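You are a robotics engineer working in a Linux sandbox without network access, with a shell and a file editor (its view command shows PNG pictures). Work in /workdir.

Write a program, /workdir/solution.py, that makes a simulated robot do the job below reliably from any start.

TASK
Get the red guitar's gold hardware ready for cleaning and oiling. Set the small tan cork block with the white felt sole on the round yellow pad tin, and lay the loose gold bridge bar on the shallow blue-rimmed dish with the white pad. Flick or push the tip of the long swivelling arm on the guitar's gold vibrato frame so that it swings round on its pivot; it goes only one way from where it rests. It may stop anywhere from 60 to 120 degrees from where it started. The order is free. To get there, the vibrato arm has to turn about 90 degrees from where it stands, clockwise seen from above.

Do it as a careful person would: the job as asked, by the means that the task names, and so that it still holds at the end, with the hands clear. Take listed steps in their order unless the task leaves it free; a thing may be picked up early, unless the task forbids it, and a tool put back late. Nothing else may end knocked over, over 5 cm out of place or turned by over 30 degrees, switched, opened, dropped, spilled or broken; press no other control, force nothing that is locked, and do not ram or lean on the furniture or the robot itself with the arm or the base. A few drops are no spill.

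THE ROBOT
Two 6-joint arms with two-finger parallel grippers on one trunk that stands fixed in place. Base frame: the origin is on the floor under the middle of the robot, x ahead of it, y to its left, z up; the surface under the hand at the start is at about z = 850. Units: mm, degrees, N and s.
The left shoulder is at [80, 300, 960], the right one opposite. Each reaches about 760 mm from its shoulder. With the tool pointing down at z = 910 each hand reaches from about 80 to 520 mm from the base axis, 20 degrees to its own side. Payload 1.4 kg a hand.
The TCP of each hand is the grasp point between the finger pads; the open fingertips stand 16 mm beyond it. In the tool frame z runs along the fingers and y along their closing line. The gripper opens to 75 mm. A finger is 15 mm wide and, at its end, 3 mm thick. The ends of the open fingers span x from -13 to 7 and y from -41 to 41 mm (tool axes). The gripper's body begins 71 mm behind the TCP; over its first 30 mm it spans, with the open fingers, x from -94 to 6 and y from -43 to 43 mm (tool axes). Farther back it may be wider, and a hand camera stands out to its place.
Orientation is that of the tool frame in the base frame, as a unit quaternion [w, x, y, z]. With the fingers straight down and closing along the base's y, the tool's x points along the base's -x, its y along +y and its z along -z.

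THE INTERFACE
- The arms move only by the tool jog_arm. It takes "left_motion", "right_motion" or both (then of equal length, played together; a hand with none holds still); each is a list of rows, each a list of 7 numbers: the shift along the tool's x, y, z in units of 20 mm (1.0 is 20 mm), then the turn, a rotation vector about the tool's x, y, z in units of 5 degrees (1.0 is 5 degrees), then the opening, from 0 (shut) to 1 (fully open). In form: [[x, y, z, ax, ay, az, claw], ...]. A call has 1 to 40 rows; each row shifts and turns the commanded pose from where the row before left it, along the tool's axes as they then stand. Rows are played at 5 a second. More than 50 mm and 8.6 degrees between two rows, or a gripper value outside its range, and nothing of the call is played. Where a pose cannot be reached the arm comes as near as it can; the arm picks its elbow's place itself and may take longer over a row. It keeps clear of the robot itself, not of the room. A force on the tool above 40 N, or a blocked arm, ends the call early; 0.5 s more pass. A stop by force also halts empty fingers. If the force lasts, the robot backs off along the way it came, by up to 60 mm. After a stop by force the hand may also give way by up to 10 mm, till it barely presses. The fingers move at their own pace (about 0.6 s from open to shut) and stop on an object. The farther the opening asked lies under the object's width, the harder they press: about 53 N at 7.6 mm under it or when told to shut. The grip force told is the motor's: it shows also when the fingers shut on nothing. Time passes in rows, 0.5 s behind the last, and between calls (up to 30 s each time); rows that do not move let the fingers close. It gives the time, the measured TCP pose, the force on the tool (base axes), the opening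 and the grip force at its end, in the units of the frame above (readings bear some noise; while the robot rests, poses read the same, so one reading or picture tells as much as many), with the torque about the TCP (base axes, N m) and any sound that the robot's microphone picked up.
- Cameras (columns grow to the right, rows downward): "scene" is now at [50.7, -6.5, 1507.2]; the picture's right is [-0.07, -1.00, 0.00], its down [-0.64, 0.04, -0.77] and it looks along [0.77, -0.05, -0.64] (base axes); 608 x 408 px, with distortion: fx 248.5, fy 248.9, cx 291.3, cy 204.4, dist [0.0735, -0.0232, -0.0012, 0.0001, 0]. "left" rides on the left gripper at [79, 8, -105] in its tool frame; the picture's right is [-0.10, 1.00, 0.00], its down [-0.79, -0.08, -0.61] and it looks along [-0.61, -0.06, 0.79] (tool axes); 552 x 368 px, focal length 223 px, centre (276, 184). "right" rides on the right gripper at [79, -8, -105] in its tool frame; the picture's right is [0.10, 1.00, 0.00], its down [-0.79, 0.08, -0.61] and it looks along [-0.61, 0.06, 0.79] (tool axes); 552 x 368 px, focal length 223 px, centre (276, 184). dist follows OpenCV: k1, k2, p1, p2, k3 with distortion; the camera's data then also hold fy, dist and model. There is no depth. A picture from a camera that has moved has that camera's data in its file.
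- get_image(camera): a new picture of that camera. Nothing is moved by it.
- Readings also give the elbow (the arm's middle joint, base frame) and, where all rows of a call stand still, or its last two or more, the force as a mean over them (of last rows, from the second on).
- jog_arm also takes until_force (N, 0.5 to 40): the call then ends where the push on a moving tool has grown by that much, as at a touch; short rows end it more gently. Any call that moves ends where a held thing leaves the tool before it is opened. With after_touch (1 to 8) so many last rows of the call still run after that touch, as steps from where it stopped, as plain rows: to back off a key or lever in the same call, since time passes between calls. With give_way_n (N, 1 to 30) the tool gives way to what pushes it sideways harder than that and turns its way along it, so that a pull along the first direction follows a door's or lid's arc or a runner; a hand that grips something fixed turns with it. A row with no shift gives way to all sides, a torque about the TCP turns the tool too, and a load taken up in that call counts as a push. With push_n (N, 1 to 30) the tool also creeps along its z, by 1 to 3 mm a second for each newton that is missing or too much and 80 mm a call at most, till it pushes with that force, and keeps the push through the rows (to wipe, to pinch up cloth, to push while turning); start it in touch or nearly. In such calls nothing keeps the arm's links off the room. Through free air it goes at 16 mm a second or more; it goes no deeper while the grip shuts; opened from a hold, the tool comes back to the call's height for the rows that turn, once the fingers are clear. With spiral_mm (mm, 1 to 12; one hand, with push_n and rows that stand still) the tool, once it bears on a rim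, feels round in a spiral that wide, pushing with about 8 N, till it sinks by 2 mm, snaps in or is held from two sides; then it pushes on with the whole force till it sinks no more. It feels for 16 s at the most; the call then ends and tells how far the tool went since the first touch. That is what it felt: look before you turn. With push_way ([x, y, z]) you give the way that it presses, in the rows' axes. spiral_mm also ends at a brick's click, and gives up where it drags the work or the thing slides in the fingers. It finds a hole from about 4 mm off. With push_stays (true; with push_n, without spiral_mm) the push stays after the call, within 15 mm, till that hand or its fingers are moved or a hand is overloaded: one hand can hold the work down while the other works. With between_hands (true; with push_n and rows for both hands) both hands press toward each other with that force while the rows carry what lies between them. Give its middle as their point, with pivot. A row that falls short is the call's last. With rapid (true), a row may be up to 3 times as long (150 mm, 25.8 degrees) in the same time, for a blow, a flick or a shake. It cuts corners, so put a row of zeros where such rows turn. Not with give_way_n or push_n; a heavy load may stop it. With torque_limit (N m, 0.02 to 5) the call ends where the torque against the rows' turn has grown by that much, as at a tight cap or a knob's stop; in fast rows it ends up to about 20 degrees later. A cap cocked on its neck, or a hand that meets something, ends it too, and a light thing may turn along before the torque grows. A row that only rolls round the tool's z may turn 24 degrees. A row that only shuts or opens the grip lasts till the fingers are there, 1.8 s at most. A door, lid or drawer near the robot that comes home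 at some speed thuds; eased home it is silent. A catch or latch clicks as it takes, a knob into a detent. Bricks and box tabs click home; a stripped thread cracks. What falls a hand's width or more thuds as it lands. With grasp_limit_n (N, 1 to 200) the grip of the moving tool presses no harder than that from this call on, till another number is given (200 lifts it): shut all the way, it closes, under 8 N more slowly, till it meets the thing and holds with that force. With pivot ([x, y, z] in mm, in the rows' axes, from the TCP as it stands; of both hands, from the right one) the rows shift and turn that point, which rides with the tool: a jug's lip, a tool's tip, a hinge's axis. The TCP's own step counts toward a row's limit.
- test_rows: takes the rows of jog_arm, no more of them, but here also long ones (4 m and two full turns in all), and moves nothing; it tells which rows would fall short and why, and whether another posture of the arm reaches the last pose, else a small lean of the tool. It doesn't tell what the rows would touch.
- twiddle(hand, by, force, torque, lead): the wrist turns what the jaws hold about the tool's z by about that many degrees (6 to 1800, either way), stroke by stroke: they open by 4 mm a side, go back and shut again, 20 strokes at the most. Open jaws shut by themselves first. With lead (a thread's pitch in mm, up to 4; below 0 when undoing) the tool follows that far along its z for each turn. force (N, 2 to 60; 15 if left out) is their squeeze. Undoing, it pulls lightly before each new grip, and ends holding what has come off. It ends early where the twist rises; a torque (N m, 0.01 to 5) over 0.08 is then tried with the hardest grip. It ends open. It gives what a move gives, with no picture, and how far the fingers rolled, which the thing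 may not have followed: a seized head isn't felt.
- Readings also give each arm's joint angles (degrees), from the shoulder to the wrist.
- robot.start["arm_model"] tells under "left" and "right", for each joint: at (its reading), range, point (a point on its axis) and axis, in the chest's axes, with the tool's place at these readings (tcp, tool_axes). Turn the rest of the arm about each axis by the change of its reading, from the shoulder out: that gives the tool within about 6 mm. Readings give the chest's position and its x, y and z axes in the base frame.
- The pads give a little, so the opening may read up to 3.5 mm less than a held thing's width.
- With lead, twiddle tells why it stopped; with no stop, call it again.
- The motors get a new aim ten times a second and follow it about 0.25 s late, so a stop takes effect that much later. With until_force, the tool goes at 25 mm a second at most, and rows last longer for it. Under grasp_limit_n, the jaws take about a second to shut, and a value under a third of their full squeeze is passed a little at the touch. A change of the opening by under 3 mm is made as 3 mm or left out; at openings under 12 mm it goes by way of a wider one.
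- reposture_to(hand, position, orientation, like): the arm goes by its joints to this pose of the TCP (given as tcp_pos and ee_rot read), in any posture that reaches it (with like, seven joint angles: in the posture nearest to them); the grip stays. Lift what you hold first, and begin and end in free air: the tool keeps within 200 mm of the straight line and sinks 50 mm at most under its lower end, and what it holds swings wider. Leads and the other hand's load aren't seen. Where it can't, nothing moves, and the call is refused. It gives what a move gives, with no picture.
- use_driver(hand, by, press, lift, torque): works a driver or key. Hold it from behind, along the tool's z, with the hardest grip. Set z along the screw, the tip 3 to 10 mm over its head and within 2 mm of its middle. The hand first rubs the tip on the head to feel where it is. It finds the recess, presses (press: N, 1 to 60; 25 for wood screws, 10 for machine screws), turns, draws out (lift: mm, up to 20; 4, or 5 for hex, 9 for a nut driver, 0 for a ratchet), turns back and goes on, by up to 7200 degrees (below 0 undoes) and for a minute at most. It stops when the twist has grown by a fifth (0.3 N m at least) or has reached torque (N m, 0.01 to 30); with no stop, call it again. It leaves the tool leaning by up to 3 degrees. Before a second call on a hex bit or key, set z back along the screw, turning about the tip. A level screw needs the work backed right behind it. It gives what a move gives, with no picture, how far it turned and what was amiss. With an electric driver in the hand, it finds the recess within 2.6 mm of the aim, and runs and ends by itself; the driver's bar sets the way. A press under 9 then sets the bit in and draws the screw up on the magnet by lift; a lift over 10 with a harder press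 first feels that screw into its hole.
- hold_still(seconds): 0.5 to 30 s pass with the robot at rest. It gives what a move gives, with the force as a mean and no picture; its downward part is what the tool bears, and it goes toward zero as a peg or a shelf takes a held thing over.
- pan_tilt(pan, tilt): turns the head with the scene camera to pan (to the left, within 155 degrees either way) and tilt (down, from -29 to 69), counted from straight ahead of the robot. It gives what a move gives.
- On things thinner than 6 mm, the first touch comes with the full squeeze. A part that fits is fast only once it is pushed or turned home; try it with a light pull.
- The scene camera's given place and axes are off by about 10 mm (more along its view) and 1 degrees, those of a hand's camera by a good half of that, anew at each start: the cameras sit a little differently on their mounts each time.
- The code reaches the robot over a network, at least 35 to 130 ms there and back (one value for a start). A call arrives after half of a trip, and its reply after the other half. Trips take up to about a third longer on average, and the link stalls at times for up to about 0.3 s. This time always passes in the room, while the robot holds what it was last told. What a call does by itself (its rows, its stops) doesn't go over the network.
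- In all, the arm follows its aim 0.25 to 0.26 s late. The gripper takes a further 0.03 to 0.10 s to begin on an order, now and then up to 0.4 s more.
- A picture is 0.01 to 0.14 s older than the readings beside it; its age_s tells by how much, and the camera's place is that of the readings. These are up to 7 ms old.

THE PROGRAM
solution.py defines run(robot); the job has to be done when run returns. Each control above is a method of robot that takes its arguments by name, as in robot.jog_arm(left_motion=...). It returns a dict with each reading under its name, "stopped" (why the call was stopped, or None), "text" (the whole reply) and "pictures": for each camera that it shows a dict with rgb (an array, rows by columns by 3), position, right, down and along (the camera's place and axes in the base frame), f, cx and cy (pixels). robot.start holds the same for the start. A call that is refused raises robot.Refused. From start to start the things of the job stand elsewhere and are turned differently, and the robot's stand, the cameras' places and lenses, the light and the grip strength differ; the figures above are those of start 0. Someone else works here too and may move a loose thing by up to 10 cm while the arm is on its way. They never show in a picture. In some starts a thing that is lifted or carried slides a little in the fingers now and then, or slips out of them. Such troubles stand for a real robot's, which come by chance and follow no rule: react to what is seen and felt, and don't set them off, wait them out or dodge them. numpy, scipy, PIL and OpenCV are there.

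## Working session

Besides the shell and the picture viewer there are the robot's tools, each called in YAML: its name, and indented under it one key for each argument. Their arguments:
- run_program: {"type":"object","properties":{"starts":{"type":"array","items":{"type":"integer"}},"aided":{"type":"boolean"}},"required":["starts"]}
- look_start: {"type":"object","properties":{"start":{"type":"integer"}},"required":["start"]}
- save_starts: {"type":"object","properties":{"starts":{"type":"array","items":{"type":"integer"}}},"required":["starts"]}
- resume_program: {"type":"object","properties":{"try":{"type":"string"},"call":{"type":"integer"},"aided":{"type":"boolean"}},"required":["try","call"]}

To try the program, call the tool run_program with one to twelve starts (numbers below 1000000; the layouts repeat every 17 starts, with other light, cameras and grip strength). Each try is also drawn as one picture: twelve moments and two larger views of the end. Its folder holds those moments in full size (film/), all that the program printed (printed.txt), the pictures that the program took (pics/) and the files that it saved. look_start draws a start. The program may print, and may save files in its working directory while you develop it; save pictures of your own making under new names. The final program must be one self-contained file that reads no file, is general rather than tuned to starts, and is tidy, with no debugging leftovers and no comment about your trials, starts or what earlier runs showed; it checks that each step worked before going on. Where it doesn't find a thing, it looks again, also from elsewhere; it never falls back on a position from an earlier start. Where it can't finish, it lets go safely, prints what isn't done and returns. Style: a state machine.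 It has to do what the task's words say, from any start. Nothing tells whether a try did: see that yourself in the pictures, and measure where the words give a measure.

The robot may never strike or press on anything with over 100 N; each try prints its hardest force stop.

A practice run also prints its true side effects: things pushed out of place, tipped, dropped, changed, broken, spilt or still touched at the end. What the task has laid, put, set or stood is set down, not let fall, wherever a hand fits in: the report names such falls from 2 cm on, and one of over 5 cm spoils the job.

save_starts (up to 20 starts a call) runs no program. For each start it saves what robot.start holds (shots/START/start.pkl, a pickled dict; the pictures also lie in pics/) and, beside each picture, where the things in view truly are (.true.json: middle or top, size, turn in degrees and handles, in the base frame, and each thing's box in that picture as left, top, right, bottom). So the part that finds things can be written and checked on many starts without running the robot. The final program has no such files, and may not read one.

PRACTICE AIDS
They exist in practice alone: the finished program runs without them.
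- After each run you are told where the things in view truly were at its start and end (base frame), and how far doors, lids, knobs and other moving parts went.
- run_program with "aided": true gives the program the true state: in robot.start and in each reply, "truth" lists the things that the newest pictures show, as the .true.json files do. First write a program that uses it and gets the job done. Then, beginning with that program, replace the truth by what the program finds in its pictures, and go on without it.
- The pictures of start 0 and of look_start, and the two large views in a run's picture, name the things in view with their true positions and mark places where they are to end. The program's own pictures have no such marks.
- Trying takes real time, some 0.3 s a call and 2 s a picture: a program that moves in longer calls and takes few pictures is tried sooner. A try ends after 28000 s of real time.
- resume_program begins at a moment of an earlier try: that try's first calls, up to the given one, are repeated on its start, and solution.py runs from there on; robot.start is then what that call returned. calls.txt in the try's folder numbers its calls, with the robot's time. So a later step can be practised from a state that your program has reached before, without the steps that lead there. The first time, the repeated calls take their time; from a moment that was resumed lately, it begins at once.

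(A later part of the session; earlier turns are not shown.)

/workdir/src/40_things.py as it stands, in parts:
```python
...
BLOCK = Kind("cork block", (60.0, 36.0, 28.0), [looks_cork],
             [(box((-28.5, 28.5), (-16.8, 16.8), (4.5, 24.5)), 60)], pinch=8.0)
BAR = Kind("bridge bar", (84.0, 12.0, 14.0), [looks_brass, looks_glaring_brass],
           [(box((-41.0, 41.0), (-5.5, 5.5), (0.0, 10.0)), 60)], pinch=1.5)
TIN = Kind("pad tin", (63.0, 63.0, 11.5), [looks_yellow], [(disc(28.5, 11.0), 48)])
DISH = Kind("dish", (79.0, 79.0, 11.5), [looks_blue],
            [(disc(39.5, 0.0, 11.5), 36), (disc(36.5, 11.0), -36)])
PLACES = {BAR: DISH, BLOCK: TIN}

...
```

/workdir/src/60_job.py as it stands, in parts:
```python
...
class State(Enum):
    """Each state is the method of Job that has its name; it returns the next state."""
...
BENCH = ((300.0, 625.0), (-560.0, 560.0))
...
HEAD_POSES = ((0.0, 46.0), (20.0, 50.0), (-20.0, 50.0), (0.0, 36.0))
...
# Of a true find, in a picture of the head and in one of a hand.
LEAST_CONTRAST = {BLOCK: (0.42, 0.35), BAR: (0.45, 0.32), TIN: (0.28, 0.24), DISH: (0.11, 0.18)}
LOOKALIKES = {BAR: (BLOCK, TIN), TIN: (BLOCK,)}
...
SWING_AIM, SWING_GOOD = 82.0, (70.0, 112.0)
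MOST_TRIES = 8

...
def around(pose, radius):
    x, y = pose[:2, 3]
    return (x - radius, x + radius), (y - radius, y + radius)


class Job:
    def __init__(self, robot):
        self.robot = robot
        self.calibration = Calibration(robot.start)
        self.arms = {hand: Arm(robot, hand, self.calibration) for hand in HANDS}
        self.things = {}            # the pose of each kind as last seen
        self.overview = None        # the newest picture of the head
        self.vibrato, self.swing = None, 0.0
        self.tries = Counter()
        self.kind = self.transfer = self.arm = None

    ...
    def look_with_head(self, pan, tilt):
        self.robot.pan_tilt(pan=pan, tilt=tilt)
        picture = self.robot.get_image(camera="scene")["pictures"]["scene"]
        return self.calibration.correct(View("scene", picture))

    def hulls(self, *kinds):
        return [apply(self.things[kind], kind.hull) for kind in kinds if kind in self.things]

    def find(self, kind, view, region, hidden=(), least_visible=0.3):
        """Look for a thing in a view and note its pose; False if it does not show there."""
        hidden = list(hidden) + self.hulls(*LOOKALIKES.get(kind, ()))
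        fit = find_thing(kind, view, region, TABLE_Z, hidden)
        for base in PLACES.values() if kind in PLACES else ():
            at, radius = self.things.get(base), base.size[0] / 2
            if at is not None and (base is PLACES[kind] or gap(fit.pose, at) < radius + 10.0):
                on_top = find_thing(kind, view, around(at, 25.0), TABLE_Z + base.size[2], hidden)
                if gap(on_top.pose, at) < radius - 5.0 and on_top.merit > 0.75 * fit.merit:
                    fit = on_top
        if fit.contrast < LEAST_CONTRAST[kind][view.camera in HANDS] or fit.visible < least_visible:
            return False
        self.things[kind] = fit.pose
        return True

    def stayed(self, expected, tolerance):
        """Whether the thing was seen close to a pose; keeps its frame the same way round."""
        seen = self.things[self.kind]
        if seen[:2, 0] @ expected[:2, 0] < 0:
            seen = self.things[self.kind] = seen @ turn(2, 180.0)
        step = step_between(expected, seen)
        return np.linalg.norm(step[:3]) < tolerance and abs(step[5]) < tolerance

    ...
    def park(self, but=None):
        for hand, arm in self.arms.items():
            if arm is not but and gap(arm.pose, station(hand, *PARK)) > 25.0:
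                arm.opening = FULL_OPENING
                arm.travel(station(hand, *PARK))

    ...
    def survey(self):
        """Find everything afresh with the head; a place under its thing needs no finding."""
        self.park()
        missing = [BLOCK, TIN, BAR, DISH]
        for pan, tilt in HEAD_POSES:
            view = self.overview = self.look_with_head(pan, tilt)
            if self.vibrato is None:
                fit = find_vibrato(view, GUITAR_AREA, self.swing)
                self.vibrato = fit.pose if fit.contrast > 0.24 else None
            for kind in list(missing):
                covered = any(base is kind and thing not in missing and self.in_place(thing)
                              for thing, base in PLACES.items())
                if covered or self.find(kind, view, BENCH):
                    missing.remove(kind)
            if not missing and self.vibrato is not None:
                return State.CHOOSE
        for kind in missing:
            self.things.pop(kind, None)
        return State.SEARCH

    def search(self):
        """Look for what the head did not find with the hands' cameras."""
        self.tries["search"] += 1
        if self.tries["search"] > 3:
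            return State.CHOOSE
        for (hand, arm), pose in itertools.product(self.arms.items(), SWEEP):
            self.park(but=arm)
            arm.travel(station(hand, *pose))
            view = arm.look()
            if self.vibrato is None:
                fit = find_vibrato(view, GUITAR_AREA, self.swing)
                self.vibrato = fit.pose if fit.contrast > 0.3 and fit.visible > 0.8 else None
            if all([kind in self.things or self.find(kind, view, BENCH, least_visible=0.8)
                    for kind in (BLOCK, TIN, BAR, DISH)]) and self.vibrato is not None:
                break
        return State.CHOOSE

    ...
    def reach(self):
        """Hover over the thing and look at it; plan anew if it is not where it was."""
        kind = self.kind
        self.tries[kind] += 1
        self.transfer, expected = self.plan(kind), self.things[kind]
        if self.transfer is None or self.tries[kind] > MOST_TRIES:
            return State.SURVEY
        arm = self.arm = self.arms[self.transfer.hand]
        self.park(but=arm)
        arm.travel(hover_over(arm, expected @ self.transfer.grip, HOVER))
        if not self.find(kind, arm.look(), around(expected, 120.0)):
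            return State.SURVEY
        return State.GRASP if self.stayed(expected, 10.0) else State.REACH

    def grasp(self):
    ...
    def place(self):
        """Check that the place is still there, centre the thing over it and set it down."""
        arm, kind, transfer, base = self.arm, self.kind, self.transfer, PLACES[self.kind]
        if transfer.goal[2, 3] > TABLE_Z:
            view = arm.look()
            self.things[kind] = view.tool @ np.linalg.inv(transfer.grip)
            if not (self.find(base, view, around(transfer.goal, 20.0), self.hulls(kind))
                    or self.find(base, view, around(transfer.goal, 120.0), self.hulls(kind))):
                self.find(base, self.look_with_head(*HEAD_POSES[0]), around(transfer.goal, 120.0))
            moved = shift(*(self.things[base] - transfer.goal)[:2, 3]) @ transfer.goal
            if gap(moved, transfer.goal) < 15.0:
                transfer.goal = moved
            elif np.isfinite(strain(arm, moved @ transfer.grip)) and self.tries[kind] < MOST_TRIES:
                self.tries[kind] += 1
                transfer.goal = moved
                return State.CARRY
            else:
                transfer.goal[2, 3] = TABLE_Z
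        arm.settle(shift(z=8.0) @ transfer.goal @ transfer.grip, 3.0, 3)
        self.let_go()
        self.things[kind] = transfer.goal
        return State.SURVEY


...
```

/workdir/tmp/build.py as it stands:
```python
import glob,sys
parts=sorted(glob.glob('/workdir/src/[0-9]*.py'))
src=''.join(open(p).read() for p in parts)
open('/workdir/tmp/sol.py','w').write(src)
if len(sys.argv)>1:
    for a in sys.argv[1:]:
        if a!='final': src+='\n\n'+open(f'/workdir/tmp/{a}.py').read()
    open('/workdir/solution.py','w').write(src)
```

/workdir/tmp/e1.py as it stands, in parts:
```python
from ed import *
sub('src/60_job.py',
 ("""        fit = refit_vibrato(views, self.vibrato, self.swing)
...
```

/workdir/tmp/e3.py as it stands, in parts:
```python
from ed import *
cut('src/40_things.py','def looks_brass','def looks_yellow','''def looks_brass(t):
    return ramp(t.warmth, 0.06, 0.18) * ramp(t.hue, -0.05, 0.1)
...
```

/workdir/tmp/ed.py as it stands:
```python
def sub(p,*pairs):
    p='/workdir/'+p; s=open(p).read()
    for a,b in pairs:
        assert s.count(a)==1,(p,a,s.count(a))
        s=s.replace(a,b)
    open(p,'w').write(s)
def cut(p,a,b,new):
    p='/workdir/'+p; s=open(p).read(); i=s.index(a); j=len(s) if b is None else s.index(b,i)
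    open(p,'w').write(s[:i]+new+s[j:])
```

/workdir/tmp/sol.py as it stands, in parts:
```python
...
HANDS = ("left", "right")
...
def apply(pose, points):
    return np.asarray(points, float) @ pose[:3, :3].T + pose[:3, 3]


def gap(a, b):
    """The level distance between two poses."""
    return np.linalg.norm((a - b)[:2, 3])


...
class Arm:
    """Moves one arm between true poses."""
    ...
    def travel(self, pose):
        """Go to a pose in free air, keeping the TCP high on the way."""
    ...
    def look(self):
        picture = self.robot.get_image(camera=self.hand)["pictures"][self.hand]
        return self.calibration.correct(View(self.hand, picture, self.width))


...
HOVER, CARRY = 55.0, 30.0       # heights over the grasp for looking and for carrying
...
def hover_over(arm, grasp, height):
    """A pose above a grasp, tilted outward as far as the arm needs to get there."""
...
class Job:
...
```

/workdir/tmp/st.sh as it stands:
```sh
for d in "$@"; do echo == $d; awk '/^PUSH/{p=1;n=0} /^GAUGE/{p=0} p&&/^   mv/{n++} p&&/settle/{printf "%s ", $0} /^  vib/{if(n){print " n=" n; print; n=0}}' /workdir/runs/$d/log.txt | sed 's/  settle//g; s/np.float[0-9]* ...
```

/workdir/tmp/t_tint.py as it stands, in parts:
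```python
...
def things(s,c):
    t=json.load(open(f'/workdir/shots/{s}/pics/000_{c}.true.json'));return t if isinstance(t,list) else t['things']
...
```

```bash
cd /workdir/tmp; cat > e4.py <<'E'
from ed import *
sub('src/60_job.py',
 ("{BLOCK: (0.42, 0.35), BAR: (0.45, 0.32), TIN: (0.28, 0.24), DISH: (0.11, 0.18)}","{BLOCK: (0.48, 0.35), BAR: (0.45, 0.34), TIN: (0.28, 0.24), DISH: (0.17, 0.22)}"),
 ("MOST_TRIES = 8","MOST_TRIES = 12"),
 ("""        self.overview = None        # the newest""","""        self.decoys = {kind: [] for kind in KINDS}      # finds that did not bear out
        self.overview = None        # the newest"""),
 ("hidden=(), least_visible=0.3):","hidden=(), least_visible=0.3, strictness=1.0):"),
 ("""        if fit.contrast < LEAST_CONTRAST[kind][view.camera in HANDS] or fit.visible < least_visible:
            return False
        self.things[kind] = fit.pose
        return True
""","""        least_contrast = strictness * LEAST_CONTRAST[kind][view.camera in HANDS]
        if fit.contrast < least_contrast or fit.visible < least_visible:
            return False
        self.things[kind] = fit.pose
        return True

    def spot(self, kind, view):
        \"\"\"Find a thing anywhere on the bench, and rather not where a decoy lies.\"\"\"
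        if not self.find(kind, view, BENCH):
            return False
        if any(gap(self.things[kind], pose) < 10.0 for pose in self.decoys[kind]):
            self.find(kind, view, BENCH, [apply(pose, kind.hull) for pose in self.decoys[kind]])
        return True
"""),
 ('"""Find everything afresh with the head; a place under its thing needs no finding."""','"""Find everything afresh; a place under its thing stays there unless it shows elsewhere."""'),
 ("missing = [BLOCK, TIN, BAR, DISH]","missing = list(KINDS)"),
 ("""                if covered or self.find(kind, view, BENCH):
""","""                if covered:
                    self.find(kind, view, BENCH, self.hulls(kind), strictness=1.5)
                if covered or self.spot(kind, view):
"""),
 ("for kind in (BLOCK, TIN, BAR, DISH)])","for kind in KINDS])"),
 ("""        if self.transfer is None or self.tries[kind] > MOST_TRIES:
            return State.SURVEY
        arm = self.arm = self.arms[self.transfer.hand]
        self.park(but=arm)
        arm.travel(hover_over(arm, expected @ self.transfer.grip, HOVER))
        if not self.find(kind, arm.look(), around(expected, 120.0)):
            return State.SURVEY
        return State.GRASP if self.stayed(expected, 10.0) else State.REACH
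""","""        if self.transfer is not None and self.tries[kind] <= MOST_TRIES:
            arm = self.arm = self.arms[self.transfer.hand]
            self.park(but=arm)
            arm.travel(hover_over(arm, expected @ self.transfer.grip, HOVER))
            if self.find(kind, arm.look(), around(expected, 30.0)):
                return State.GRASP if self.stayed(expected, 10.0) else State.REACH
        self.decoys[kind].append(expected)
        return State.SURVEY
"""),
 ("""            if not (self.find(base, view, around(transfer.goal, 20.0), self.hulls(kind))
                    or self.find(base, view, around(transfer.goal, 120.0), self.hulls(kind))):
                self.find(base, self.look_with_head(*HEAD_POSES[0]), around(transfer.goal, 120.0))
""","""            near, wide = around(transfer.goal, 20.0), around(transfer.goal, 120.0)
            if not (self.find(base, view, near, self.hulls(kind))
                    or self.find(base, view, wide, self.hulls(kind), strictness=1.5)):
                self.find(base, self.look_with_head(*HEAD_POSES[0]), wide)
"""),
)
sub('src/40_things.py',("PLACES = {BAR: DISH, BLOCK: TIN}","KINDS = (BLOCK, TIN, BAR, DISH)\nPLACES = {BAR: DISH, BLOCK: TIN}"))
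E
python3 e4.py; python3 build.py hook; python3 -c "import sol"
```

```text
(no output)
```

run_program:
  starts: [12,13,14,15,16,116]

```text
start 12: the program ran to its end; ended at 266 s after 191 calls; force stops 0; side effects: none; picture: runs/015_start12/film.png
truly, at the start (base frame, mm): felt polishing block middle [462.0, -35.0, 864.0], turned 125.0 degrees; oil pad tin middle [533.0, -170.0, 856.0], turned -67.0 degrees; gold guitar bridge middle [467.0, 133.0, 857.0], turned -130.0 degrees; alcohol pad dish middle [443.0, 284.0, 856.0], turned -59.0 degrees; vibrato arm middle [813.0, 79.0, 942.0], turned to 0.0 degrees (shut 0.0, open 130.0); guitar pick middle [448.0, -350.0, 851.0], turned -90.0 degrees; gold control knob middle [598.0, 272.0, 857.0], turned -90.0 degrees; guitar pick middle [596.0, -221.0, 851.0], turned 40.0 degrees; gold control knob middle [620.0, 310.0, 857.0], turned -90.0 degrees; soldering block middle [620.0, -385.0, 859.0], turned -90.0 degrees; gold control knob middle [400.0, 30.0, 857.0], turned -90.0 degrees; guitar pick middle [692.0, -279.0, 853.0], turned 110.0 degrees; felt oil dauber middle [610.0, 530.0, 877.0], turned -55.0 degrees; tone link middle [747.0, 248.0, 905.0]; guitar pick middle [750.0, -297.0, 853.0], turned -15.0 degrees; neck tone pot middle [762.0, 277.0, 914.0], turned -118.0 degrees
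truly, at the end (base frame, mm): felt polishing block middle [527.0, -173.0, 875.0], turned 105.0 degrees; oil pad tin middle [533.0, -170.0, 856.0], turned -67.0 degrees; gold guitar bridge middle [444.0, 287.0, 868.0], turned -116.0 degrees; alcohol pad dish middle [443.0, 284.0, 856.0], turned -59.0 degrees; vibrato arm middle [823.0, 144.0, 942.0], turned to 82.8 degrees (shut 0.0, open 130.0); guitar pick middle [448.0, -350.0, 851.0], turned -90.0 degrees; soldering block middle [620.0, -385.0, 859.0], turned -90.0 degrees; felt oil dauber middle [610.0, 530.0, 877.0], turned -55.0 degrees; gold control knob middle [598.0, 272.0, 857.0], turned -90.0 degrees; gold control knob middle [635.0, 380.0, 857.0], turned -90.0 degrees; gold control knob middle [620.0, 310.0, 857.0], turned -90.0 degrees; guitar pick middle [596.0, -221.0, 851.0], turned 40.0 degrees; brass wool tip cleaner middle [650.0, -570.0, 863.0], turned -90.0 degrees; guitar pick middle [692.0, -279.0, 853.0], turned 110.0 degrees; gold control knob middle [400.0, 30.0, 857.0], turned -90.0 degrees; soldering iron middle [719.0, -470.0, 898.0], turned 180.0 degrees
truly, parts that move: vibrato arm turns from 0 (shut) to 130 (open) degrees: 0 at the start, 0 to 82.8 on the way, 82.8 at the end; bridge tone pot shaft turns from 0 (shut) to 300 (open) degrees: 205 at the start, 205 to 205 on the way, 205 at the end; bridge volume pot shaft turns from 0 (shut) to 300 (open) degrees: 260 at the start, 260 to 260 on the way, 260 at the end; vibrato rocker turns from -2 (shut) to 12 (open) degrees: -0 at the start, -0.1 to 0.9 on the way, 0.2 at the end; neck tone pot shaft turns from 0 (shut) to 300 (open) degrees: 95 at the start, 95 to 95 on the way, 95 at the end
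CaSuChAiPuGaSuChAiPuGaSuChReReReGrCaPlSuChReGrCaPlSuChFi t 266.0 swing 85

start 13: the program ran to its end; ended at 200 s after 140 calls; force stops 0; side effects: none; picture: runs/015_start13/film.png
truly, at the start (base frame, mm): felt polishing block middle [425.0, -122.0, 864.0], turned -171.0 degrees; oil pad tin middle [526.0, -259.0, 856.0], turned 118.0 degrees; gold guitar bridge middle [462.0, -8.0, 857.0], turned 167.0 degrees; alcohol pad dish middle [459.0, 144.0, 856.0], turned 54.0 degrees; vibrato arm middle [813.0, -21.0, 942.0], turned to 0.0 degrees (shut 0.0, open 130.0); guitar pick middle [448.0, -450.0, 851.0], turned -90.0 degrees; guitar pick middle [596.0, -321.0, 851.0], turned 40.0 degrees; gold control knob middle [400.0, -70.0, 857.0], turned -90.0 degrees; gold control knob middle [635.0, 280.0, 857.0], turned -90.0 degrees; gold control knob middle [598.0, 172.0, 857.0], turned -90.0 degrees; gold control knob middle [620.0, 210.0, 857.0], turned -90.0 degrees; soldering block middle [620.0, -485.0, 859.0], turned -90.0 degrees; guitar pick middle [692.0, -379.0, 853.0], turned 110.0 degrees; guitar pick middle [750.0, -397.0, 853.0], turned -15.0 degrees; tone link middle [747.0, 148.0, 905.0]; neck tone pot middle [762.0, 177.0, 914.0], turned -118.0 degrees
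truly, at the end (base frame, mm): felt polishing block middle [529.0, -260.0, 875.0], turned 74.0 degrees; oil pad tin middle [526.0, -259.0, 856.0], turned 118.0 degrees; gold guitar bridge middle [459.0, 145.0, 868.0], turned -180.0 degrees; alcohol pad dish middle [459.0, 144.0, 856.0], turned 54.0 degrees; vibrato arm middle [821.0, 43.0, 942.0], turned to 80.3 degrees (shut 0.0, open 130.0); guitar pick middle [448.0, -450.0, 851.0], turned -90.0 degrees; felt oil dauber middle [610.0, 430.0, 877.0], turned -55.0 degrees; guitar pick middle [596.0, -321.0, 851.0], turned 40.0 degrees; soldering block middle [620.0, -485.0, 859.0], turned -90.0 degrees; gold control knob middle [635.0, 280.0, 857.0], turned -90.0 degrees; gold control knob middle [400.0, -70.0, 857.0], turned -90.0 degrees; gold control knob middle [620.0, 210.0, 857.0], turned -90.0 degrees; guitar pick middle [692.0, -379.0, 853.0], turned 110.0 degrees; gold control knob middle [598.0, 172.0, 857.0], turned -90.0 degrees; brass wool tip cleaner middle [650.0, -670.0, 863.0], turned -90.0 degrees; meter key middle [742.0, 508.0, 875.0], slid to -0.0 (shut 0.0, open 2.0)
truly, parts that move: vibrato arm turns from 0 (shut) to 130 (open) degrees: 0 at the start, 0 to 80.3 on the way, 80.3 at the end; neck tone pot shaft turns from 0 (shut) to 300 (open) degrees: 95 at the start, 95 to 95 on the way, 95 at the end; bridge tone pot shaft turns from 0 (shut) to 300 (open) degrees: 205 at the start, 205 to 205 on the way, 205 at the end; vibrato rocker turns from -2 (shut) to 12 (open) degrees: -0 at the start, -0.2 to 0.5 on the way, 0.2 at the end; bridge volume pot shaft turns from 0 (shut) to 300 (open) degrees: 260 at the start, 260 to 260 on the way, 260 at the end; meter key slides from 0 (shut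) to 2 (open) mm: -0 at the start, -0 to -0 on the way, -0 at the end
CaSuChAiPuGaSuChAiPuGaSuChReGrCaPlSuChReGrCaPlSuChFi t 200.3 swing 83

start 14: the program ran to its end; ended at 378 s after 264 calls; force stops 0; side effects: none; picture: runs/015_start14/film.png
truly, at the start (base frame, mm): felt polishing block middle [425.0, -29.0, 864.0], turned 17.0 degrees; oil pad tin middle [510.0, -151.0, 856.0], turned 39.0 degrees; gold guitar bridge middle [519.0, 146.0, 857.0], turned 154.0 degrees; alcohol pad dish middle [361.0, 236.0, 856.0], turned -13.0 degrees; vibrato arm middle [813.0, 79.0, 942.0], turned to 0.0 degrees (shut 0.0, open 130.0); guitar pick middle [448.0, -350.0, 851.0], turned -90.0 degrees; gold control knob middle [598.0, 272.0, 857.0], turned -90.0 degrees; guitar pick middle [596.0, -221.0, 851.0], turned 40.0 degrees; gold control knob middle [620.0, 310.0, 857.0], turned -90.0 degrees; soldering block middle [620.0, -385.0, 859.0], turned -90.0 degrees; gold control knob middle [635.0, 380.0, 857.0], turned -90.0 degrees; gold control knob middle [400.0, 30.0, 857.0], turned -90.0 degrees; guitar pick middle [692.0, -279.0, 853.0], turned 110.0 degrees; felt oil dauber middle [610.0, 530.0, 877.0], turned -55.0 degrees; guitar pick middle [750.0, -297.0, 853.0], turned -15.0 degrees; tone link middle [747.0, 248.0, 905.0]
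truly, at the end (base frame, mm): felt polishing block middle [506.0, -155.0, 875.0], turned 15.0 degrees; oil pad tin middle [510.0, -151.0, 856.0], turned 39.0 degrees; gold guitar bridge middle [366.0, 236.0, 868.0], turned 165.0 degrees; alcohol pad dish middle [361.0, 236.0, 856.0], turned -13.0 degrees; vibrato arm middle [822.0, 144.0, 942.0], turned to 81.7 degrees (shut 0.0, open 130.0); guitar pick middle [448.0, -350.0, 851.0], turned -90.0 degrees; felt oil dauber middle [610.0, 530.0, 877.0], turned -55.0 degrees; soldering block middle [620.0, -385.0, 859.0], turned -90.0 degrees; gold control knob middle [598.0, 272.0, 857.0], turned -90.0 degrees; gold control knob middle [635.0, 380.0, 857.0], turned -90.0 degrees; gold control knob middle [620.0, 310.0, 857.0], turned -90.0 degrees; guitar pick middle [596.0, -221.0, 851.0], turned 40.0 degrees; brass wool tip cleaner middle [650.0, -570.0, 863.0], turned -90.0 degrees; guitar pick middle [692.0, -279.0, 853.0], turned 110.0 degrees; gold control knob middle [400.0, 30.0, 857.0], turned -90.0 degrees; soldering iron middle [719.0, -470.0, 898.0], turned 180.0 degrees
truly, parts that move: vibrato arm turns from 0 (shut) to 130 (open) degrees: 0 at the start, 0 to 81.7 on the way, 81.7 at the end; bridge tone pot shaft turns from 0 (shut) to 300 (open) degrees: 205 at the start, 205 to 205 on the way, 205 at the end; bridge volume pot shaft turns from 0 (shut) to 300 (open) degrees: 260 at the start, 260 to 260 on the way, 260 at the end; neck tone pot shaft turns from 0 (shut) to 300 (open) degrees: 95 at the start, 95 to 95 on the way, 95 at the end; vibrato rocker turns from -2 (shut) to 12 (open) degrees: -0 at the start, -0 to 0.5 on the way, 0.2 at the end
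CaSuChAiPuGaSuChAiPuGaSuChAiPuGaSuChAiPuGaSuChReGrCaPlSuChReGrCaPlSuChFi t 378.2 swing 84

start 15: the program ran to its end; ended at 182 s after 131 calls; force stops 0; side effects: none; picture: runs/015_start15/film.png
truly, at the start (base frame, mm): felt polishing block middle [540.0, 106.0, 864.0], turned 92.0 degrees; oil pad tin middle [458.0, -89.0, 856.0], turned -154.0 degrees; gold guitar bridge middle [432.0, 303.0, 857.0], turned -131.0 degrees; alcohol pad dish middle [445.0, 413.0, 856.0], turned 144.0 degrees; vibrato arm middle [813.0, 179.0, 942.0], turned to 0.0 degrees (shut 0.0, open 130.0); guitar pick middle [448.0, -250.0, 851.0], turned -90.0 degrees; gold control knob middle [400.0, 130.0, 857.0], turned -90.0 degrees; soldering block middle [620.0, -285.0, 859.0], turned -90.0 degrees; guitar pick middle [596.0, -121.0, 851.0], turned 40.0 degrees; brass wool tip cleaner middle [650.0, -470.0, 863.0], turned -90.0 degrees; guitar pick middle [692.0, -179.0, 853.0], turned 110.0 degrees; soldering iron middle [719.0, -370.0, 898.0], turned 180.0 degrees; tone link middle [747.0, 348.0, 905.0]; iron stand middle [745.0, -370.0, 878.0], turned -90.0 degrees; copper earth claw middle [595.0, -605.0, 854.0], turned -65.0 degrees; guitar pick middle [750.0, -197.0, 853.0], turned -15.0 degrees
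truly, at the end (base frame, mm): felt polishing block middle [455.0, -87.0, 875.0], turned 121.0 degrees; oil pad tin middle [458.0, -89.0, 856.0], turned -154.0 degrees; gold guitar bridge middle [446.0, 412.0, 868.0], turned -120.0 degrees; alcohol pad dish middle [445.0, 413.0, 856.0], turned 144.0 degrees; vibrato arm middle [824.0, 245.0, 942.0], turned to 84.4 degrees (shut 0.0, open 130.0); guitar pick middle [448.0, -250.0, 851.0], turned -90.0 degrees; gold control knob middle [598.0, 372.0, 857.0], turned -90.0 degrees; gold control knob middle [620.0, 410.0, 857.0], turned -90.0 degrees; gold control knob middle [400.0, 130.0, 857.0], turned -90.0 degrees; gold control knob middle [635.0, 480.0, 857.0], turned -90.0 degrees; soldering block middle [620.0, -285.0, 859.0], turned -90.0 degrees; brass wool tip cleaner middle [650.0, -470.0, 863.0], turned -90.0 degrees; copper earth claw middle [595.0, -605.0, 854.0], turned -65.0 degrees; felt oil dauber middle [610.0, 630.0, 877.0], turned -55.0 degrees; copper earth claw middle [655.0, -600.0, 854.0], turned 70.0 degrees; copper earth claw middle [625.0, -660.0, 854.0], turned -140.0 degrees
truly, parts that move: vibrato arm turns from 0 (shut) to 130 (open) degrees: 0 at the start, 0 to 84.4 on the way, 84.4 at the end; vibrato rocker turns from -2 (shut) to 12 (open) degrees: -0 at the start, -0.2 to 0.5 on the way, 0.2 at the end; bridge tone pot shaft turns from 0 (shut) to 300 (open) degrees: 205 at the start, 205 to 205 on the way, 205 at the end; bridge volume pot shaft turns from 0 (shut) to 300 (open) degrees: 260 at the start, 260 to 260 on the way, 260 at the end; neck tone pot shaft turns from 0 (shut) to 300 (open) degrees: 95 at the start, 95 to 95 on the way, 95 at the end
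CaSuChAiPuGaSuChReGrCaPlSuChReGrCaPlSuChFi t 181.8 swing 86

start 16: the program ran to its end; ended at 387 s after 277 calls; force stops 0; side effects: none; picture: runs/015_start16/film.png
truly, at the start (base frame, mm): felt polishing block middle [496.0, -88.0, 864.0], turned -9.0 degrees; oil pad tin middle [461.0, -291.0, 856.0], turned 159.0 degrees; gold guitar bridge middle [422.0, 109.0, 857.0], turned -39.0 degrees; alcohol pad dish middle [495.0, 333.0, 856.0], turned -110.0 degrees; vibrato arm middle [813.0, 79.0, 942.0], turned to 0.0 degrees (shut 0.0, open 130.0); guitar pick middle [448.0, -350.0, 851.0], turned -90.0 degrees; gold control knob middle [598.0, 272.0, 857.0], turned -90.0 degrees; guitar pick middle [596.0, -221.0, 851.0], turned 40.0 degrees; gold control knob middle [620.0, 310.0, 857.0], turned -90.0 degrees; soldering block middle [620.0, -385.0, 859.0], turned -90.0 degrees; gold control knob middle [635.0, 380.0, 857.0], turned -90.0 degrees; gold control knob middle [400.0, 30.0, 857.0], turned -90.0 degrees; guitar pick middle [692.0, -279.0, 853.0], turned 110.0 degrees; felt oil dauber middle [610.0, 530.0, 877.0], turned -55.0 degrees; tone link middle [747.0, 248.0, 905.0]; guitar pick middle [750.0, -297.0, 853.0], turned -15.0 degrees
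truly, at the end (base frame, mm): felt polishing block middle [458.0, -291.0, 875.0], turned -30.0 degrees; oil pad tin middle [461.0, -291.0, 856.0], turned 159.0 degrees; gold guitar bridge middle [496.0, 334.0, 868.0], turned -31.0 degrees; alcohol pad dish middle [495.0, 333.0, 856.0], turned -110.0 degrees; vibrato arm middle [821.0, 143.0, 942.0], turned to 80.2 degrees (shut 0.0, open 130.0); guitar pick middle [448.0, -350.0, 851.0], turned -90.0 degrees; soldering block middle [620.0, -385.0, 859.0], turned -90.0 degrees; felt oil dauber middle [610.0, 530.0, 877.0], turned -55.0 degrees; gold control knob middle [598.0, 272.0, 857.0], turned -90.0 degrees; gold control knob middle [635.0, 380.0, 857.0], turned -90.0 degrees; gold control knob middle [620.0, 310.0, 857.0], turned -90.0 degrees; guitar pick middle [596.0, -221.0, 851.0], turned 40.0 degrees; brass wool tip cleaner middle [650.0, -570.0, 863.0], turned -90.0 degrees; guitar pick middle [692.0, -279.0, 853.0], turned 110.0 degrees; gold control knob middle [400.0, 30.0, 857.0], turned -90.0 degrees; soldering iron middle [719.0, -470.0, 898.0], turned 180.0 degrees
truly, parts that move: vibrato arm turns from 0 (shut) to 130 (open) degrees: 0 at the start, 0 to 80.2 on the way, 80.2 at the end; bridge tone pot shaft turns from 0 (shut) to 300 (open) degrees: 205 at the start, 205 to 205 on the way, 205 at the end; bridge volume pot shaft turns from 0 (shut) to 300 (open) degrees: 260 at the start, 260 to 260 on the way, 260 at the end; vibrato rocker turns from -2 (shut) to 12 (open) degrees: -0 at the start, -0 to 0.9 on the way, 0.2 at the end
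CaSuChAiPuGaSuChAiPuGaSuChAiPuGaSuChAiPuGaSuChReGrCaPlSuChReGrCaPlSuChFi t 387.1 swing 83

start 116: the program ran to its end; ended at 348 s after 234 calls; force stops 0; side effects: none; picture: runs/015_start116/film.png
truly, at the start (base frame, mm): felt polishing block middle [425.0, -29.0, 864.0], turned 17.0 degrees; oil pad tin middle [510.0, -151.0, 856.0], turned 39.0 degrees; gold guitar bridge middle [519.0, 146.0, 857.0], turned 154.0 degrees; alcohol pad dish middle [361.0, 236.0, 856.0], turned -13.0 degrees; vibrato arm middle [813.0, 79.0, 942.0], turned to 0.0 degrees (shut 0.0, open 130.0); guitar pick middle [448.0, -350.0, 851.0], turned -90.0 degrees; gold control knob middle [598.0, 272.0, 857.0], turned -90.0 degrees; guitar pick middle [596.0, -221.0, 851.0], turned 40.0 degrees; gold control knob middle [620.0, 310.0, 857.0], turned -90.0 degrees; soldering block middle [620.0, -385.0, 859.0], turned -90.0 degrees; gold control knob middle [635.0, 380.0, 857.0], turned -90.0 degrees; gold control knob middle [400.0, 30.0, 857.0], turned -90.0 degrees; guitar pick middle [692.0, -279.0, 853.0], turned 110.0 degrees; felt oil dauber middle [610.0, 530.0, 877.0], turned -55.0 degrees; guitar pick middle [750.0, -297.0, 853.0], turned -15.0 degrees; tone link middle [747.0, 248.0, 905.0]
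truly, at the end (base frame, mm): felt polishing block middle [508.0, -154.0, 875.0], turned 15.0 degrees; oil pad tin middle [510.0, -151.0, 856.0], turned 39.0 degrees; gold guitar bridge middle [360.0, 235.0, 868.0], turned -165.0 degrees; alcohol pad dish middle [361.0, 236.0, 856.0], turned -13.0 degrees; vibrato arm middle [823.0, 144.0, 942.0], turned to 82.2 degrees (shut 0.0, open 130.0); guitar pick middle [448.0, -350.0, 851.0], turned -90.0 degrees; soldering block middle [620.0, -385.0, 859.0], turned -90.0 degrees; felt oil dauber middle [610.0, 530.0, 877.0], turned -55.0 degrees; gold control knob middle [598.0, 272.0, 857.0], turned -90.0 degrees; gold control knob middle [635.0, 380.0, 857.0], turned -90.0 degrees; gold control knob middle [620.0, 310.0, 857.0], turned -90.0 degrees; guitar pick middle [596.0, -221.0, 851.0], turned 40.0 degrees; brass wool tip cleaner middle [650.0, -570.0, 863.0], turned -90.0 degrees; guitar pick middle [692.0, -279.0, 853.0], turned 110.0 degrees; gold control knob middle [400.0, 30.0, 857.0], turned -90.0 degrees; soldering iron middle [719.0, -470.0, 898.0], turned 180.0 degrees
truly, parts that move: vibrato arm turns from 0 (shut) to 130 (open) degrees: 0 at the start, 0 to 82.2 on the way, 82.2 at the end; bridge tone pot shaft turns from 0 (shut) to 300 (open) degrees: 205 at the start, 205 to 205 on the way, 205 at the end; bridge volume pot shaft turns from 0 (shut) to 300 (open) degrees: 260 at the start, 260 to 260 on the way, 260 at the end; neck tone pot shaft turns from 0 (shut) to 300 (open) degrees: 95 at the start, 95 to 95 on the way, 95 at the end; vibrato rocker turns from -2 (shut) to 12 (open) degrees: -0 at the start, -0.7 to 0.5 on the way, 0.2 at the end
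CaSuChAiPuGaSuChAiPuGaSuChAiPuGaSuChReSuChReGrCaPlSuChReGrCaPlSuChFi t 348.0 swing 85
```

```bash
cd /workdir/tmp; bash st.sh 015_start14 015_start16 015_start116 015_start12 012_start10; for s in 14 16 116 12; do grep -h 'refit\|measure\|findvib' ../runs/015_start$s/log.txt | tr '\n' ';' | sed 's/  */ /g'; echo; done
```

```text
== 015_start14
 [ 0 -0 -0] [-0 0 -0] [-0 2 -4] [-0 0 -2] [-1 -2 -1 ] [0 1 1 ] [0 0 4] [-0 -0 -1] [-0 0 -1] [-0 -2 2] [-0 -0 -1 ] [ 0 -2 4] [-0 1 -2] [ 0 -0 -1 ] [0 0 2] [1 0 1] [-0 -0 1] [-0 1 -0 ] [-1 -0 -3] [ 0 -0 1] [-0 0 1] [ 0 -0 2] [ 0 -0 0] n=46
 vib [855 106 935] -112 swing 1 []
 [-1 -0 -4] [-0 0 -2] [-2 -0 -4] [-0 1 -3] [ 0 1 -1] [0 1 0] [-0 0 -2] [0 0 0] [-0 0 0] [-0 0 -0] [-1 -1 1] [ 0 1 -0] [ 0 0 -2] [-1 1 -2] [ 0 -0 -0] [ 0 0 -2] [-0 0 -1] [-0 -1 -1] [0 1 0] [-0 0 -0] [0 0 1 ] [0 0 1] [-0 0 -1] n=42
 vib [855 106 934] -112 swing 3 []
 [-0 -1 -2 ] [-0 0 -0 ] [-0 -1 -2] [-0 -2 -0] [-1 -3 -0] [-2 -4 -0] [-2 -6 0] [-2 -8 0] n=24
 vib [853 106 936] -112 swing 24 []
 [-0 -0 -3] [ 0 -1 1] [ 0 -1 1] [ 1 -1 1] [0 0 1] [0 2 0] [0 0 1 ] [ 0 -0 0] [0 0 0] [ 0 -0 0] [ 0 0 -0 ] [-0 -0 0] [-0 -0 0] [-0 0 -6] [-0 -2 0] [ 0 -0 -0] [ 2 -0 4] n=28
 vib [853 106 935] -112 swing 84 []
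== 015_start16
 [-0 -0 -0] [-0 -0 1] [-1 0 -4] [-0 0 -3] [-1 -1 -1] [-0 0 0] [-1 -0 -1] [-0 -0 -0] [ 0 -0 1 ] [-0 -1 0] [-0 -0 -2] [-0 -0 0] [-0 0 -1] [-0 1 -1] [-1 0 1 ] [-0 -1 0] [-0 0 0] [ 0 -1 0] [-0 -2 0] [0 0 1] [ 1 -0 0] [ 0 -0 0] [ 0 -1 2] n=37
 vib [852 109 936] -111 swing 2 []
 [ 0 -0 0] [-0 -0 -1] [-1 0 -3] [-1 -0 -2] [ 0 0 -1 ] [-1 -0 0] [-0 -0 -2] [-0 -0 -0 ] [-0 -0 1] [ 1 -0 4] [-0 1 -1] [ 0 -0 2] [-0 0 -2] [0 0 2] [ 0 -1 1] [-0 0 -0] [-0 0 -0] [ 0 -0 1] [0 0 1] [ 0 -0 0] [ 0 -0 1 ] [-0 0 -1] [-0 -1 2 ] n=41
 vib [853 108 936] -112 swing 2 []
 [-0 -0 2 ] [-1 -2 0] [-0 0 -4 ] [-1 0 -1] [-0 -0 -1] [-0 0 -0] [-0 0 -1] [-0 -0 0] [-1 0 -1] [-0 0 -2] [0 0 2] [-0 -0 -1 ] [-0 -0 -1] [0 0 0] [-1 -1 -1] [0 1 2] [-1 -0 0 ] [ 0 -0 1] [ 0 -2 0] [-0 0 0] [ 0 -0 1] [-0 -0 -1] [ 0 -0 -0] n=36
 vib [853 108 936] -112 swing 3 []
 [ 0 0 -0] [0 0 0] [-0 0 -1] [-1 0 -0] [-0 -1 -1] [-1 -1 -1] [-1 -2 -1] [0 1 1] [-0 0 -0] [0 0 1] [-1 -0 -5 ] [-2 -0 -4] [-0 -0 0] [-0 -2 -0] [ 0 1 -1] [-0 -1 -0] [0 0 2] [-0 -0 1] [-0 -0 0] [ 0 -1 0] [ 0 -1 0] [ 0 -2 1 ] n=42
 vib [852 109 936] -111 swing 83 []
== 015_start116
 [-0 -0 -5] [-1 0 -1] [-0 0 -5] [-1 -0 -5] [-0 -0 -2] [-0 -1 -1] [1 1 5] [-1 0 -1] [ 0 -2 4] [ 0 0 -1] [-1 -0 -2] [-0 -0 2] [-0 1 -1] [ 0 0 -0] [-0 0 -2] [-0 0 1 ] [ 0 -0 2] [ 0 -1 2 ] [ 0 0 -0] [ 0 -1 -2] [0 0 1 ] [ 0 -2 -1 ] [ 0 -1 5] n=54
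 vib [854 108 936] -112 swing 0 []
 [ 1 -0 4] [1 0 9] n=9
 vib [854 108 936 ] -112 swing 1 []
 [-0 1 -1 ] [ 0 -0 1] [-0 -0 -2] [-0 -1 -0] [ 0 -1 3] [-0 1 -0] [ 0 -1 -0] [0 0 0] [ 0 0 -1] [-0 -1 -1] [-0 1 -0] [-1 0 -0] [ 0 -0 -0] [-0 0 -0] [0 2 1] [ 0 -2 1] [1 2 1 ] [-0 -2 0] [-0 -0 0] [-0 -0 0] [1 0 0] [ 0 0 -3 ] [ 0 -0 1] n=52
 vib [855 108 936] -112 swing 85 []
== 015_start12
 [-0 -0 -1] [0 0 1] [-0 -2 -1] [-1 0 -5] [-0 0 -3] [ 0 1 -0] [-0 -0 2] [-1 0 -1] [-0 0 0] [ 0 0 -1] [-1 0 -1] [ 0 -0 2] [-0 0 -0] [-0 1 1 ] [-0 0 -1] [ 0 -0 -1 ] [ 1 -0 4 ] [-0 1 -1] [-0 0 1] [0 0 1] [ 0 -0 2] [ 1 -0 0] [0 0 1 ] n=41
 vib [854 107 936] -112 swing 2 []
 [ 0 -0 -1] [ 0 -0 0] [-0 -0 0] [-0 -1 0] [-1 -2 0] [-1 -2 -3] [-1 -2 -2 ] [-2 -3 -2] [ 1 -0 7] [-0 -0 -1] [0 0 1] [ 0 0 -2] [-1 -0 -1] [ 0 1 -2 ] [-1 -1 -2] [0 0 0] [-0 -1 0] [-0 -0 0] [-1 -1 -0] [-2 1 -5] [-0 -1 0] [-1 -0 -3] [-0 1 -1] n=44
 vib [854 108 937 ] -112 swing 85 []
== 012_start10
 [-0 -0 -1] [-0 -1 -2] [-1 -2 -4] [-1 -1 -2] [-1 1 -2] [ 0 -0 -0] [-1 -0 -2] [-0 -1 -2] [-0 1 -1] [-2 0 -9] n=18
 vib [854 6 934] -113 swing 32 []
 [-1 -0 -0] [-1 -0 -0] [ 0 -2 1] [ 0 -0 1] [-1 0 -7] [-0 -0 -1] [1 0 4] [ 2 -0 4] [1 0 4 ] [0 0 3] n=26
 vib [853 7 934] -112 swing 66 []
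 [ 0 0 -0] [-0 -1 2 ] [-0 -1 -0] [-0 0 -0] [-0 -1 -1] [ 0 -0 2] [ 0 -1 0] n=11
 vib [853 10 936] -112 swing 84 []
 findvib [848.3 104.4 940. ] -114 c 0.34; refit [855.5 106.7 935.1] -112 c 0.55 v 1.00; measure 1 c 0.39; refit [855.6 106.3 934.6] -112 c 0.55 v 1.00; measure 3 c 0.39; refit [853.3 106.5 936.2] -112 c 0.52 v 1.00; measure 24 c 0.35; refit [853.7 106.3 935.8] -112 c 0.41 v 1.00; measure 84 c 0.19;
 findvib [848.5 107. 940. ] -113 c 0.35; refit [852. 109.5 936.8] -111 c 0.50 v 1.00; measure 2 c 0.33; refit [853. 108.8 936.2] -112 c 0.50 v 1.00; measure 2 c 0.31; refit [853.1 108.8 936.1] -112 c 0.51 v 1.00; measure 3 c 0.31; refit [852.6 109.4 936.4] -111 c 0.50 v 1.00; measure 83 c 0.20;
 findvib [846.8 106.2 940. ] -113 c 0.29; refit [854.5 108. 936.2] -112 c 0.59 v 1.00; measure 0 c 0.40; refit [854.7 108.4 936. ] -112 c 0.61 v 1.00; measure 1 c 0.40; refit [855.3 108.1 936.1] -112 c 0.59 v 1.00; measure 85 c 0.22;
 findvib [849.5 107.3 940. ] -112 c 0.31; refit [854.6 107.8 936.6] -112 c 0.51 v 1.00; measure 2 c 0.40; refit [854.5 108.1 937. ] -112 c 0.50 v 1.00; measure 85 c 0.20;
```

```bash
cd /workdir/tmp; cat > hook2.py <<'E'
_run0 = run
def run(robot):
    push0, settle0 = Job.push, Arm.settle
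    n = [None]
    def push(self):
        n[0] = 0
        try: return push0(self)
        finally: n[0] = None
    def settle(self, pose, *a, **k):
        r = settle0(self, pose, *a, **k)
        if n[0] is not None:
            if n[0] < 6: self.look().target = pose
            n[0] += 1
        return r
    Job.push, Arm.settle = push, settle
    choose0 = Job.choose
    Job.choose = lambda self: (lambda s: s if s is State.AIM and self.tries['swing'] < 3 and self.swing < 20 else State.DONE)(choose0(self))
    _run0(robot)
E
python3 build.py hook hook2
```

```text
(no output)
```

run_program:
  starts: [14,16,12]
  aided: true

```text
start 14: the program ran to its end; ended at 198 s after 146 calls; force stops 0; side effects: none; picture: runs/016_start14/film.png
truly, at the start (base frame, mm): felt polishing block middle [425.0, -29.0, 864.0], turned 17.0 degrees; oil pad tin middle [510.0, -151.0, 856.0], turned 39.0 degrees; gold guitar bridge middle [519.0, 146.0, 857.0], turned 154.0 degrees; alcohol pad dish middle [361.0, 236.0, 856.0], turned -13.0 degrees; vibrato arm middle [813.0, 79.0, 942.0], turned to 0.0 degrees (shut 0.0, open 130.0); guitar pick middle [448.0, -350.0, 851.0], turned -90.0 degrees; gold control knob middle [598.0, 272.0, 857.0], turned -90.0 degrees; guitar pick middle [596.0, -221.0, 851.0], turned 40.0 degrees; gold control knob middle [620.0, 310.0, 857.0], turned -90.0 degrees; soldering block middle [620.0, -385.0, 859.0], turned -90.0 degrees; gold control knob middle [635.0, 380.0, 857.0], turned -90.0 degrees; gold control knob middle [400.0, 30.0, 857.0], turned -90.0 degrees; guitar pick middle [692.0, -279.0, 853.0], turned 110.0 degrees; felt oil dauber middle [610.0, 530.0, 877.0], turned -55.0 degrees;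 guitar pick middle [750.0, -297.0, 853.0], turned -15.0 degrees; tone link middle [747.0, 248.0, 905.0]
truly, at the end (base frame, mm): felt polishing block middle [425.0, -29.0, 864.0], turned 17.0 degrees; oil pad tin middle [510.0, -151.0, 856.0], turned 39.0 degrees; gold guitar bridge middle [519.0, 146.0, 857.0], turned 154.0 degrees; alcohol pad dish middle [361.0, 236.0, 856.0], turned -13.0 degrees; vibrato arm middle [806.0, 98.0, 942.0], turned to 23.4 degrees (shut 0.0, open 130.0); guitar pick middle [448.0, -350.0, 851.0], turned -90.0 degrees; soldering block middle [620.0, -385.0, 859.0], turned -90.0 degrees; felt oil dauber middle [610.0, 530.0, 877.0], turned -55.0 degrees; gold control knob middle [598.0, 272.0, 857.0], turned -90.0 degrees; gold control knob middle [635.0, 380.0, 857.0], turned -90.0 degrees; gold control knob middle [620.0, 310.0, 857.0], turned -90.0 degrees; guitar pick middle [596.0, -221.0, 851.0], turned 40.0 degrees; brass wool tip cleaner middle [650.0, -570.0, 863.0], turned -90.0 degrees; guitar pick middle [692.0, -279.0, 853.0], turned 110.0 degrees; gold control knob middle [400.0, 30.0, 857.0], turned -90.0 degrees; soldering iron middle [719.0, -470.0, 898.0], turned 180.0 degrees
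truly, parts that move: vibrato arm turns from 0 (shut) to 130 (open) degrees: 0 at the start, 0 to 23.4 on the way, 23.4 at the end; bridge tone pot shaft turns from 0 (shut) to 300 (open) degrees: 205 at the start, 205 to 205 on the way, 205 at the end; bridge volume pot shaft turns from 0 (shut) to 300 (open) degrees: 260 at the start, 260 to 260 on the way, 260 at the end; neck tone pot shaft turns from 0 (shut) to 300 (open) degrees: 95 at the start, 95 to 95 on the way, 95 at the end; vibrato rocker turns from -2 (shut) to 12 (open) degrees: -0 at the start, -0 to 0.7 on the way, 0 at the end
CaSuChAiPuGaSuChAiPuGaSuCh t 198.2 swing 25

start 16: the program ran to its end; ended at 210 s after 162 calls; force stops 0; side effects: none; picture: runs/016_start16/film.png
truly, at the start (base frame, mm): felt polishing block middle [496.0, -88.0, 864.0], turned -9.0 degrees; oil pad tin middle [461.0, -291.0, 856.0], turned 159.0 degrees; gold guitar bridge middle [422.0, 109.0, 857.0], turned -39.0 degrees; alcohol pad dish middle [495.0, 333.0, 856.0], turned -110.0 degrees; vibrato arm middle [813.0, 79.0, 942.0], turned to 0.0 degrees (shut 0.0, open 130.0); guitar pick middle [448.0, -350.0, 851.0], turned -90.0 degrees; gold control knob middle [598.0, 272.0, 857.0], turned -90.0 degrees; guitar pick middle [596.0, -221.0, 851.0], turned 40.0 degrees; gold control knob middle [620.0, 310.0, 857.0], turned -90.0 degrees; soldering block middle [620.0, -385.0, 859.0], turned -90.0 degrees; gold control knob middle [635.0, 380.0, 857.0], turned -90.0 degrees; gold control knob middle [400.0, 30.0, 857.0], turned -90.0 degrees; guitar pick middle [692.0, -279.0, 853.0], turned 110.0 degrees; felt oil dauber middle [610.0, 530.0, 877.0], turned -55.0 degrees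; tone link middle [747.0, 248.0, 905.0]; guitar pick middle [750.0, -297.0, 853.0], turned -15.0 degrees
truly, at the end (base frame, mm): felt polishing block middle [496.0, -88.0, 864.0], turned -9.0 degrees; oil pad tin middle [461.0, -291.0, 856.0], turned 159.0 degrees; gold guitar bridge middle [422.0, 109.0, 857.0], turned -39.0 degrees; alcohol pad dish middle [495.0, 333.0, 856.0], turned -110.0 degrees; vibrato arm middle [823.0, 145.0, 942.0], turned to 83.4 degrees (shut 0.0, open 130.0); guitar pick middle [448.0, -350.0, 851.0], turned -90.0 degrees; soldering block middle [620.0, -385.0, 859.0], turned -90.0 degrees; felt oil dauber middle [610.0, 530.0, 877.0], turned -55.0 degrees; gold control knob middle [598.0, 272.0, 857.0], turned -90.0 degrees; gold control knob middle [635.0, 380.0, 857.0], turned -90.0 degrees; gold control knob middle [620.0, 310.0, 857.0], turned -90.0 degrees; guitar pick middle [596.0, -221.0, 851.0], turned 40.0 degrees; brass wool tip cleaner middle [650.0, -570.0, 863.0], turned -90.0 degrees; guitar pick middle [692.0, -279.0, 853.0], turned 110.0 degrees; gold control knob middle [400.0, 30.0, 857.0], turned -90.0 degrees; soldering iron middle [719.0, -470.0, 898.0], turned 180.0 degrees
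truly, parts that move: vibrato arm turns from 0 (shut) to 130 (open) degrees: 0 at the start, 0 to 83.4 on the way, 83.4 at the end; bridge tone pot shaft turns from 0 (shut) to 300 (open) degrees: 205 at the start, 205 to 205 on the way, 205 at the end; bridge volume pot shaft turns from 0 (shut) to 300 (open) degrees: 260 at the start, 260 to 260 on the way, 260 at the end; vibrato rocker turns from -2 (shut) to 12 (open) degrees: -0 at the start, -0.1 to 0.5 on the way, 0.2 at the end
CaSuChAiPuGaSuChAiPuGaSuCh t 209.7 swing 86

start 12: the program ran to its end; ended at 140 s after 102 calls; force stops 0; side effects: none; picture: runs/016_start12/film.png
truly, at the start (base frame, mm): felt polishing block middle [462.0, -35.0, 864.0], turned 125.0 degrees; oil pad tin middle [533.0, -170.0, 856.0], turned -67.0 degrees; gold guitar bridge middle [467.0, 133.0, 857.0], turned -130.0 degrees; alcohol pad dish middle [443.0, 284.0, 856.0], turned -59.0 degrees; vibrato arm middle [813.0, 79.0, 942.0], turned to 0.0 degrees (shut 0.0, open 130.0); guitar pick middle [448.0, -350.0, 851.0], turned -90.0 degrees; gold control knob middle [598.0, 272.0, 857.0], turned -90.0 degrees; guitar pick middle [596.0, -221.0, 851.0], turned 40.0 degrees; gold control knob middle [620.0, 310.0, 857.0], turned -90.0 degrees; soldering block middle [620.0, -385.0, 859.0], turned -90.0 degrees; gold control knob middle [400.0, 30.0, 857.0], turned -90.0 degrees; guitar pick middle [692.0, -279.0, 853.0], turned 110.0 degrees; felt oil dauber middle [610.0, 530.0, 877.0], turned -55.0 degrees; tone link middle [747.0, 248.0, 905.0]; guitar pick middle [750.0, -297.0, 853.0], turned -15.0 degrees; neck tone pot middle [762.0, 277.0, 914.0], turned -118.0 degrees
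truly, at the end (base frame, mm): felt polishing block middle [462.0, -35.0, 864.0], turned 125.0 degrees; oil pad tin middle [533.0, -170.0, 856.0], turned -67.0 degrees; gold guitar bridge middle [467.0, 133.0, 857.0], turned -130.0 degrees; alcohol pad dish middle [443.0, 284.0, 856.0], turned -59.0 degrees; vibrato arm middle [824.0, 145.0, 942.0], turned to 83.7 degrees (shut 0.0, open 130.0); guitar pick middle [448.0, -350.0, 851.0], turned -90.0 degrees; soldering block middle [620.0, -385.0, 859.0], turned -90.0 degrees; felt oil dauber middle [610.0, 530.0, 877.0], turned -55.0 degrees; gold control knob middle [598.0, 272.0, 857.0], turned -90.0 degrees; gold control knob middle [635.0, 380.0, 857.0], turned -90.0 degrees; gold control knob middle [620.0, 310.0, 857.0], turned -90.0 degrees; guitar pick middle [596.0, -221.0, 851.0], turned 40.0 degrees; brass wool tip cleaner middle [650.0, -570.0, 863.0], turned -90.0 degrees; guitar pick middle [692.0, -279.0, 853.0], turned 110.0 degrees; gold control knob middle [400.0, 30.0, 857.0], turned -90.0 degrees; soldering iron middle [719.0, -470.0, 898.0], turned 180.0 degrees
truly, parts that move: vibrato arm turns from 0 (shut) to 130 (open) degrees: 0 at the start, 0 to 83.7 on the way, 83.7 at the end; bridge tone pot shaft turns from 0 (shut) to 300 (open) degrees: 205 at the start, 205 to 205 on the way, 205 at the end; bridge volume pot shaft turns from 0 (shut) to 300 (open) degrees: 260 at the start, 260 to 260 on the way, 260 at the end; vibrato rocker turns from -2 (shut) to 12 (open) degrees: -0 at the start, -0 to 0.8 on the way, 0.2 at the end
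CaSuChAiPuGaSuCh t 140.1 swing 86
```

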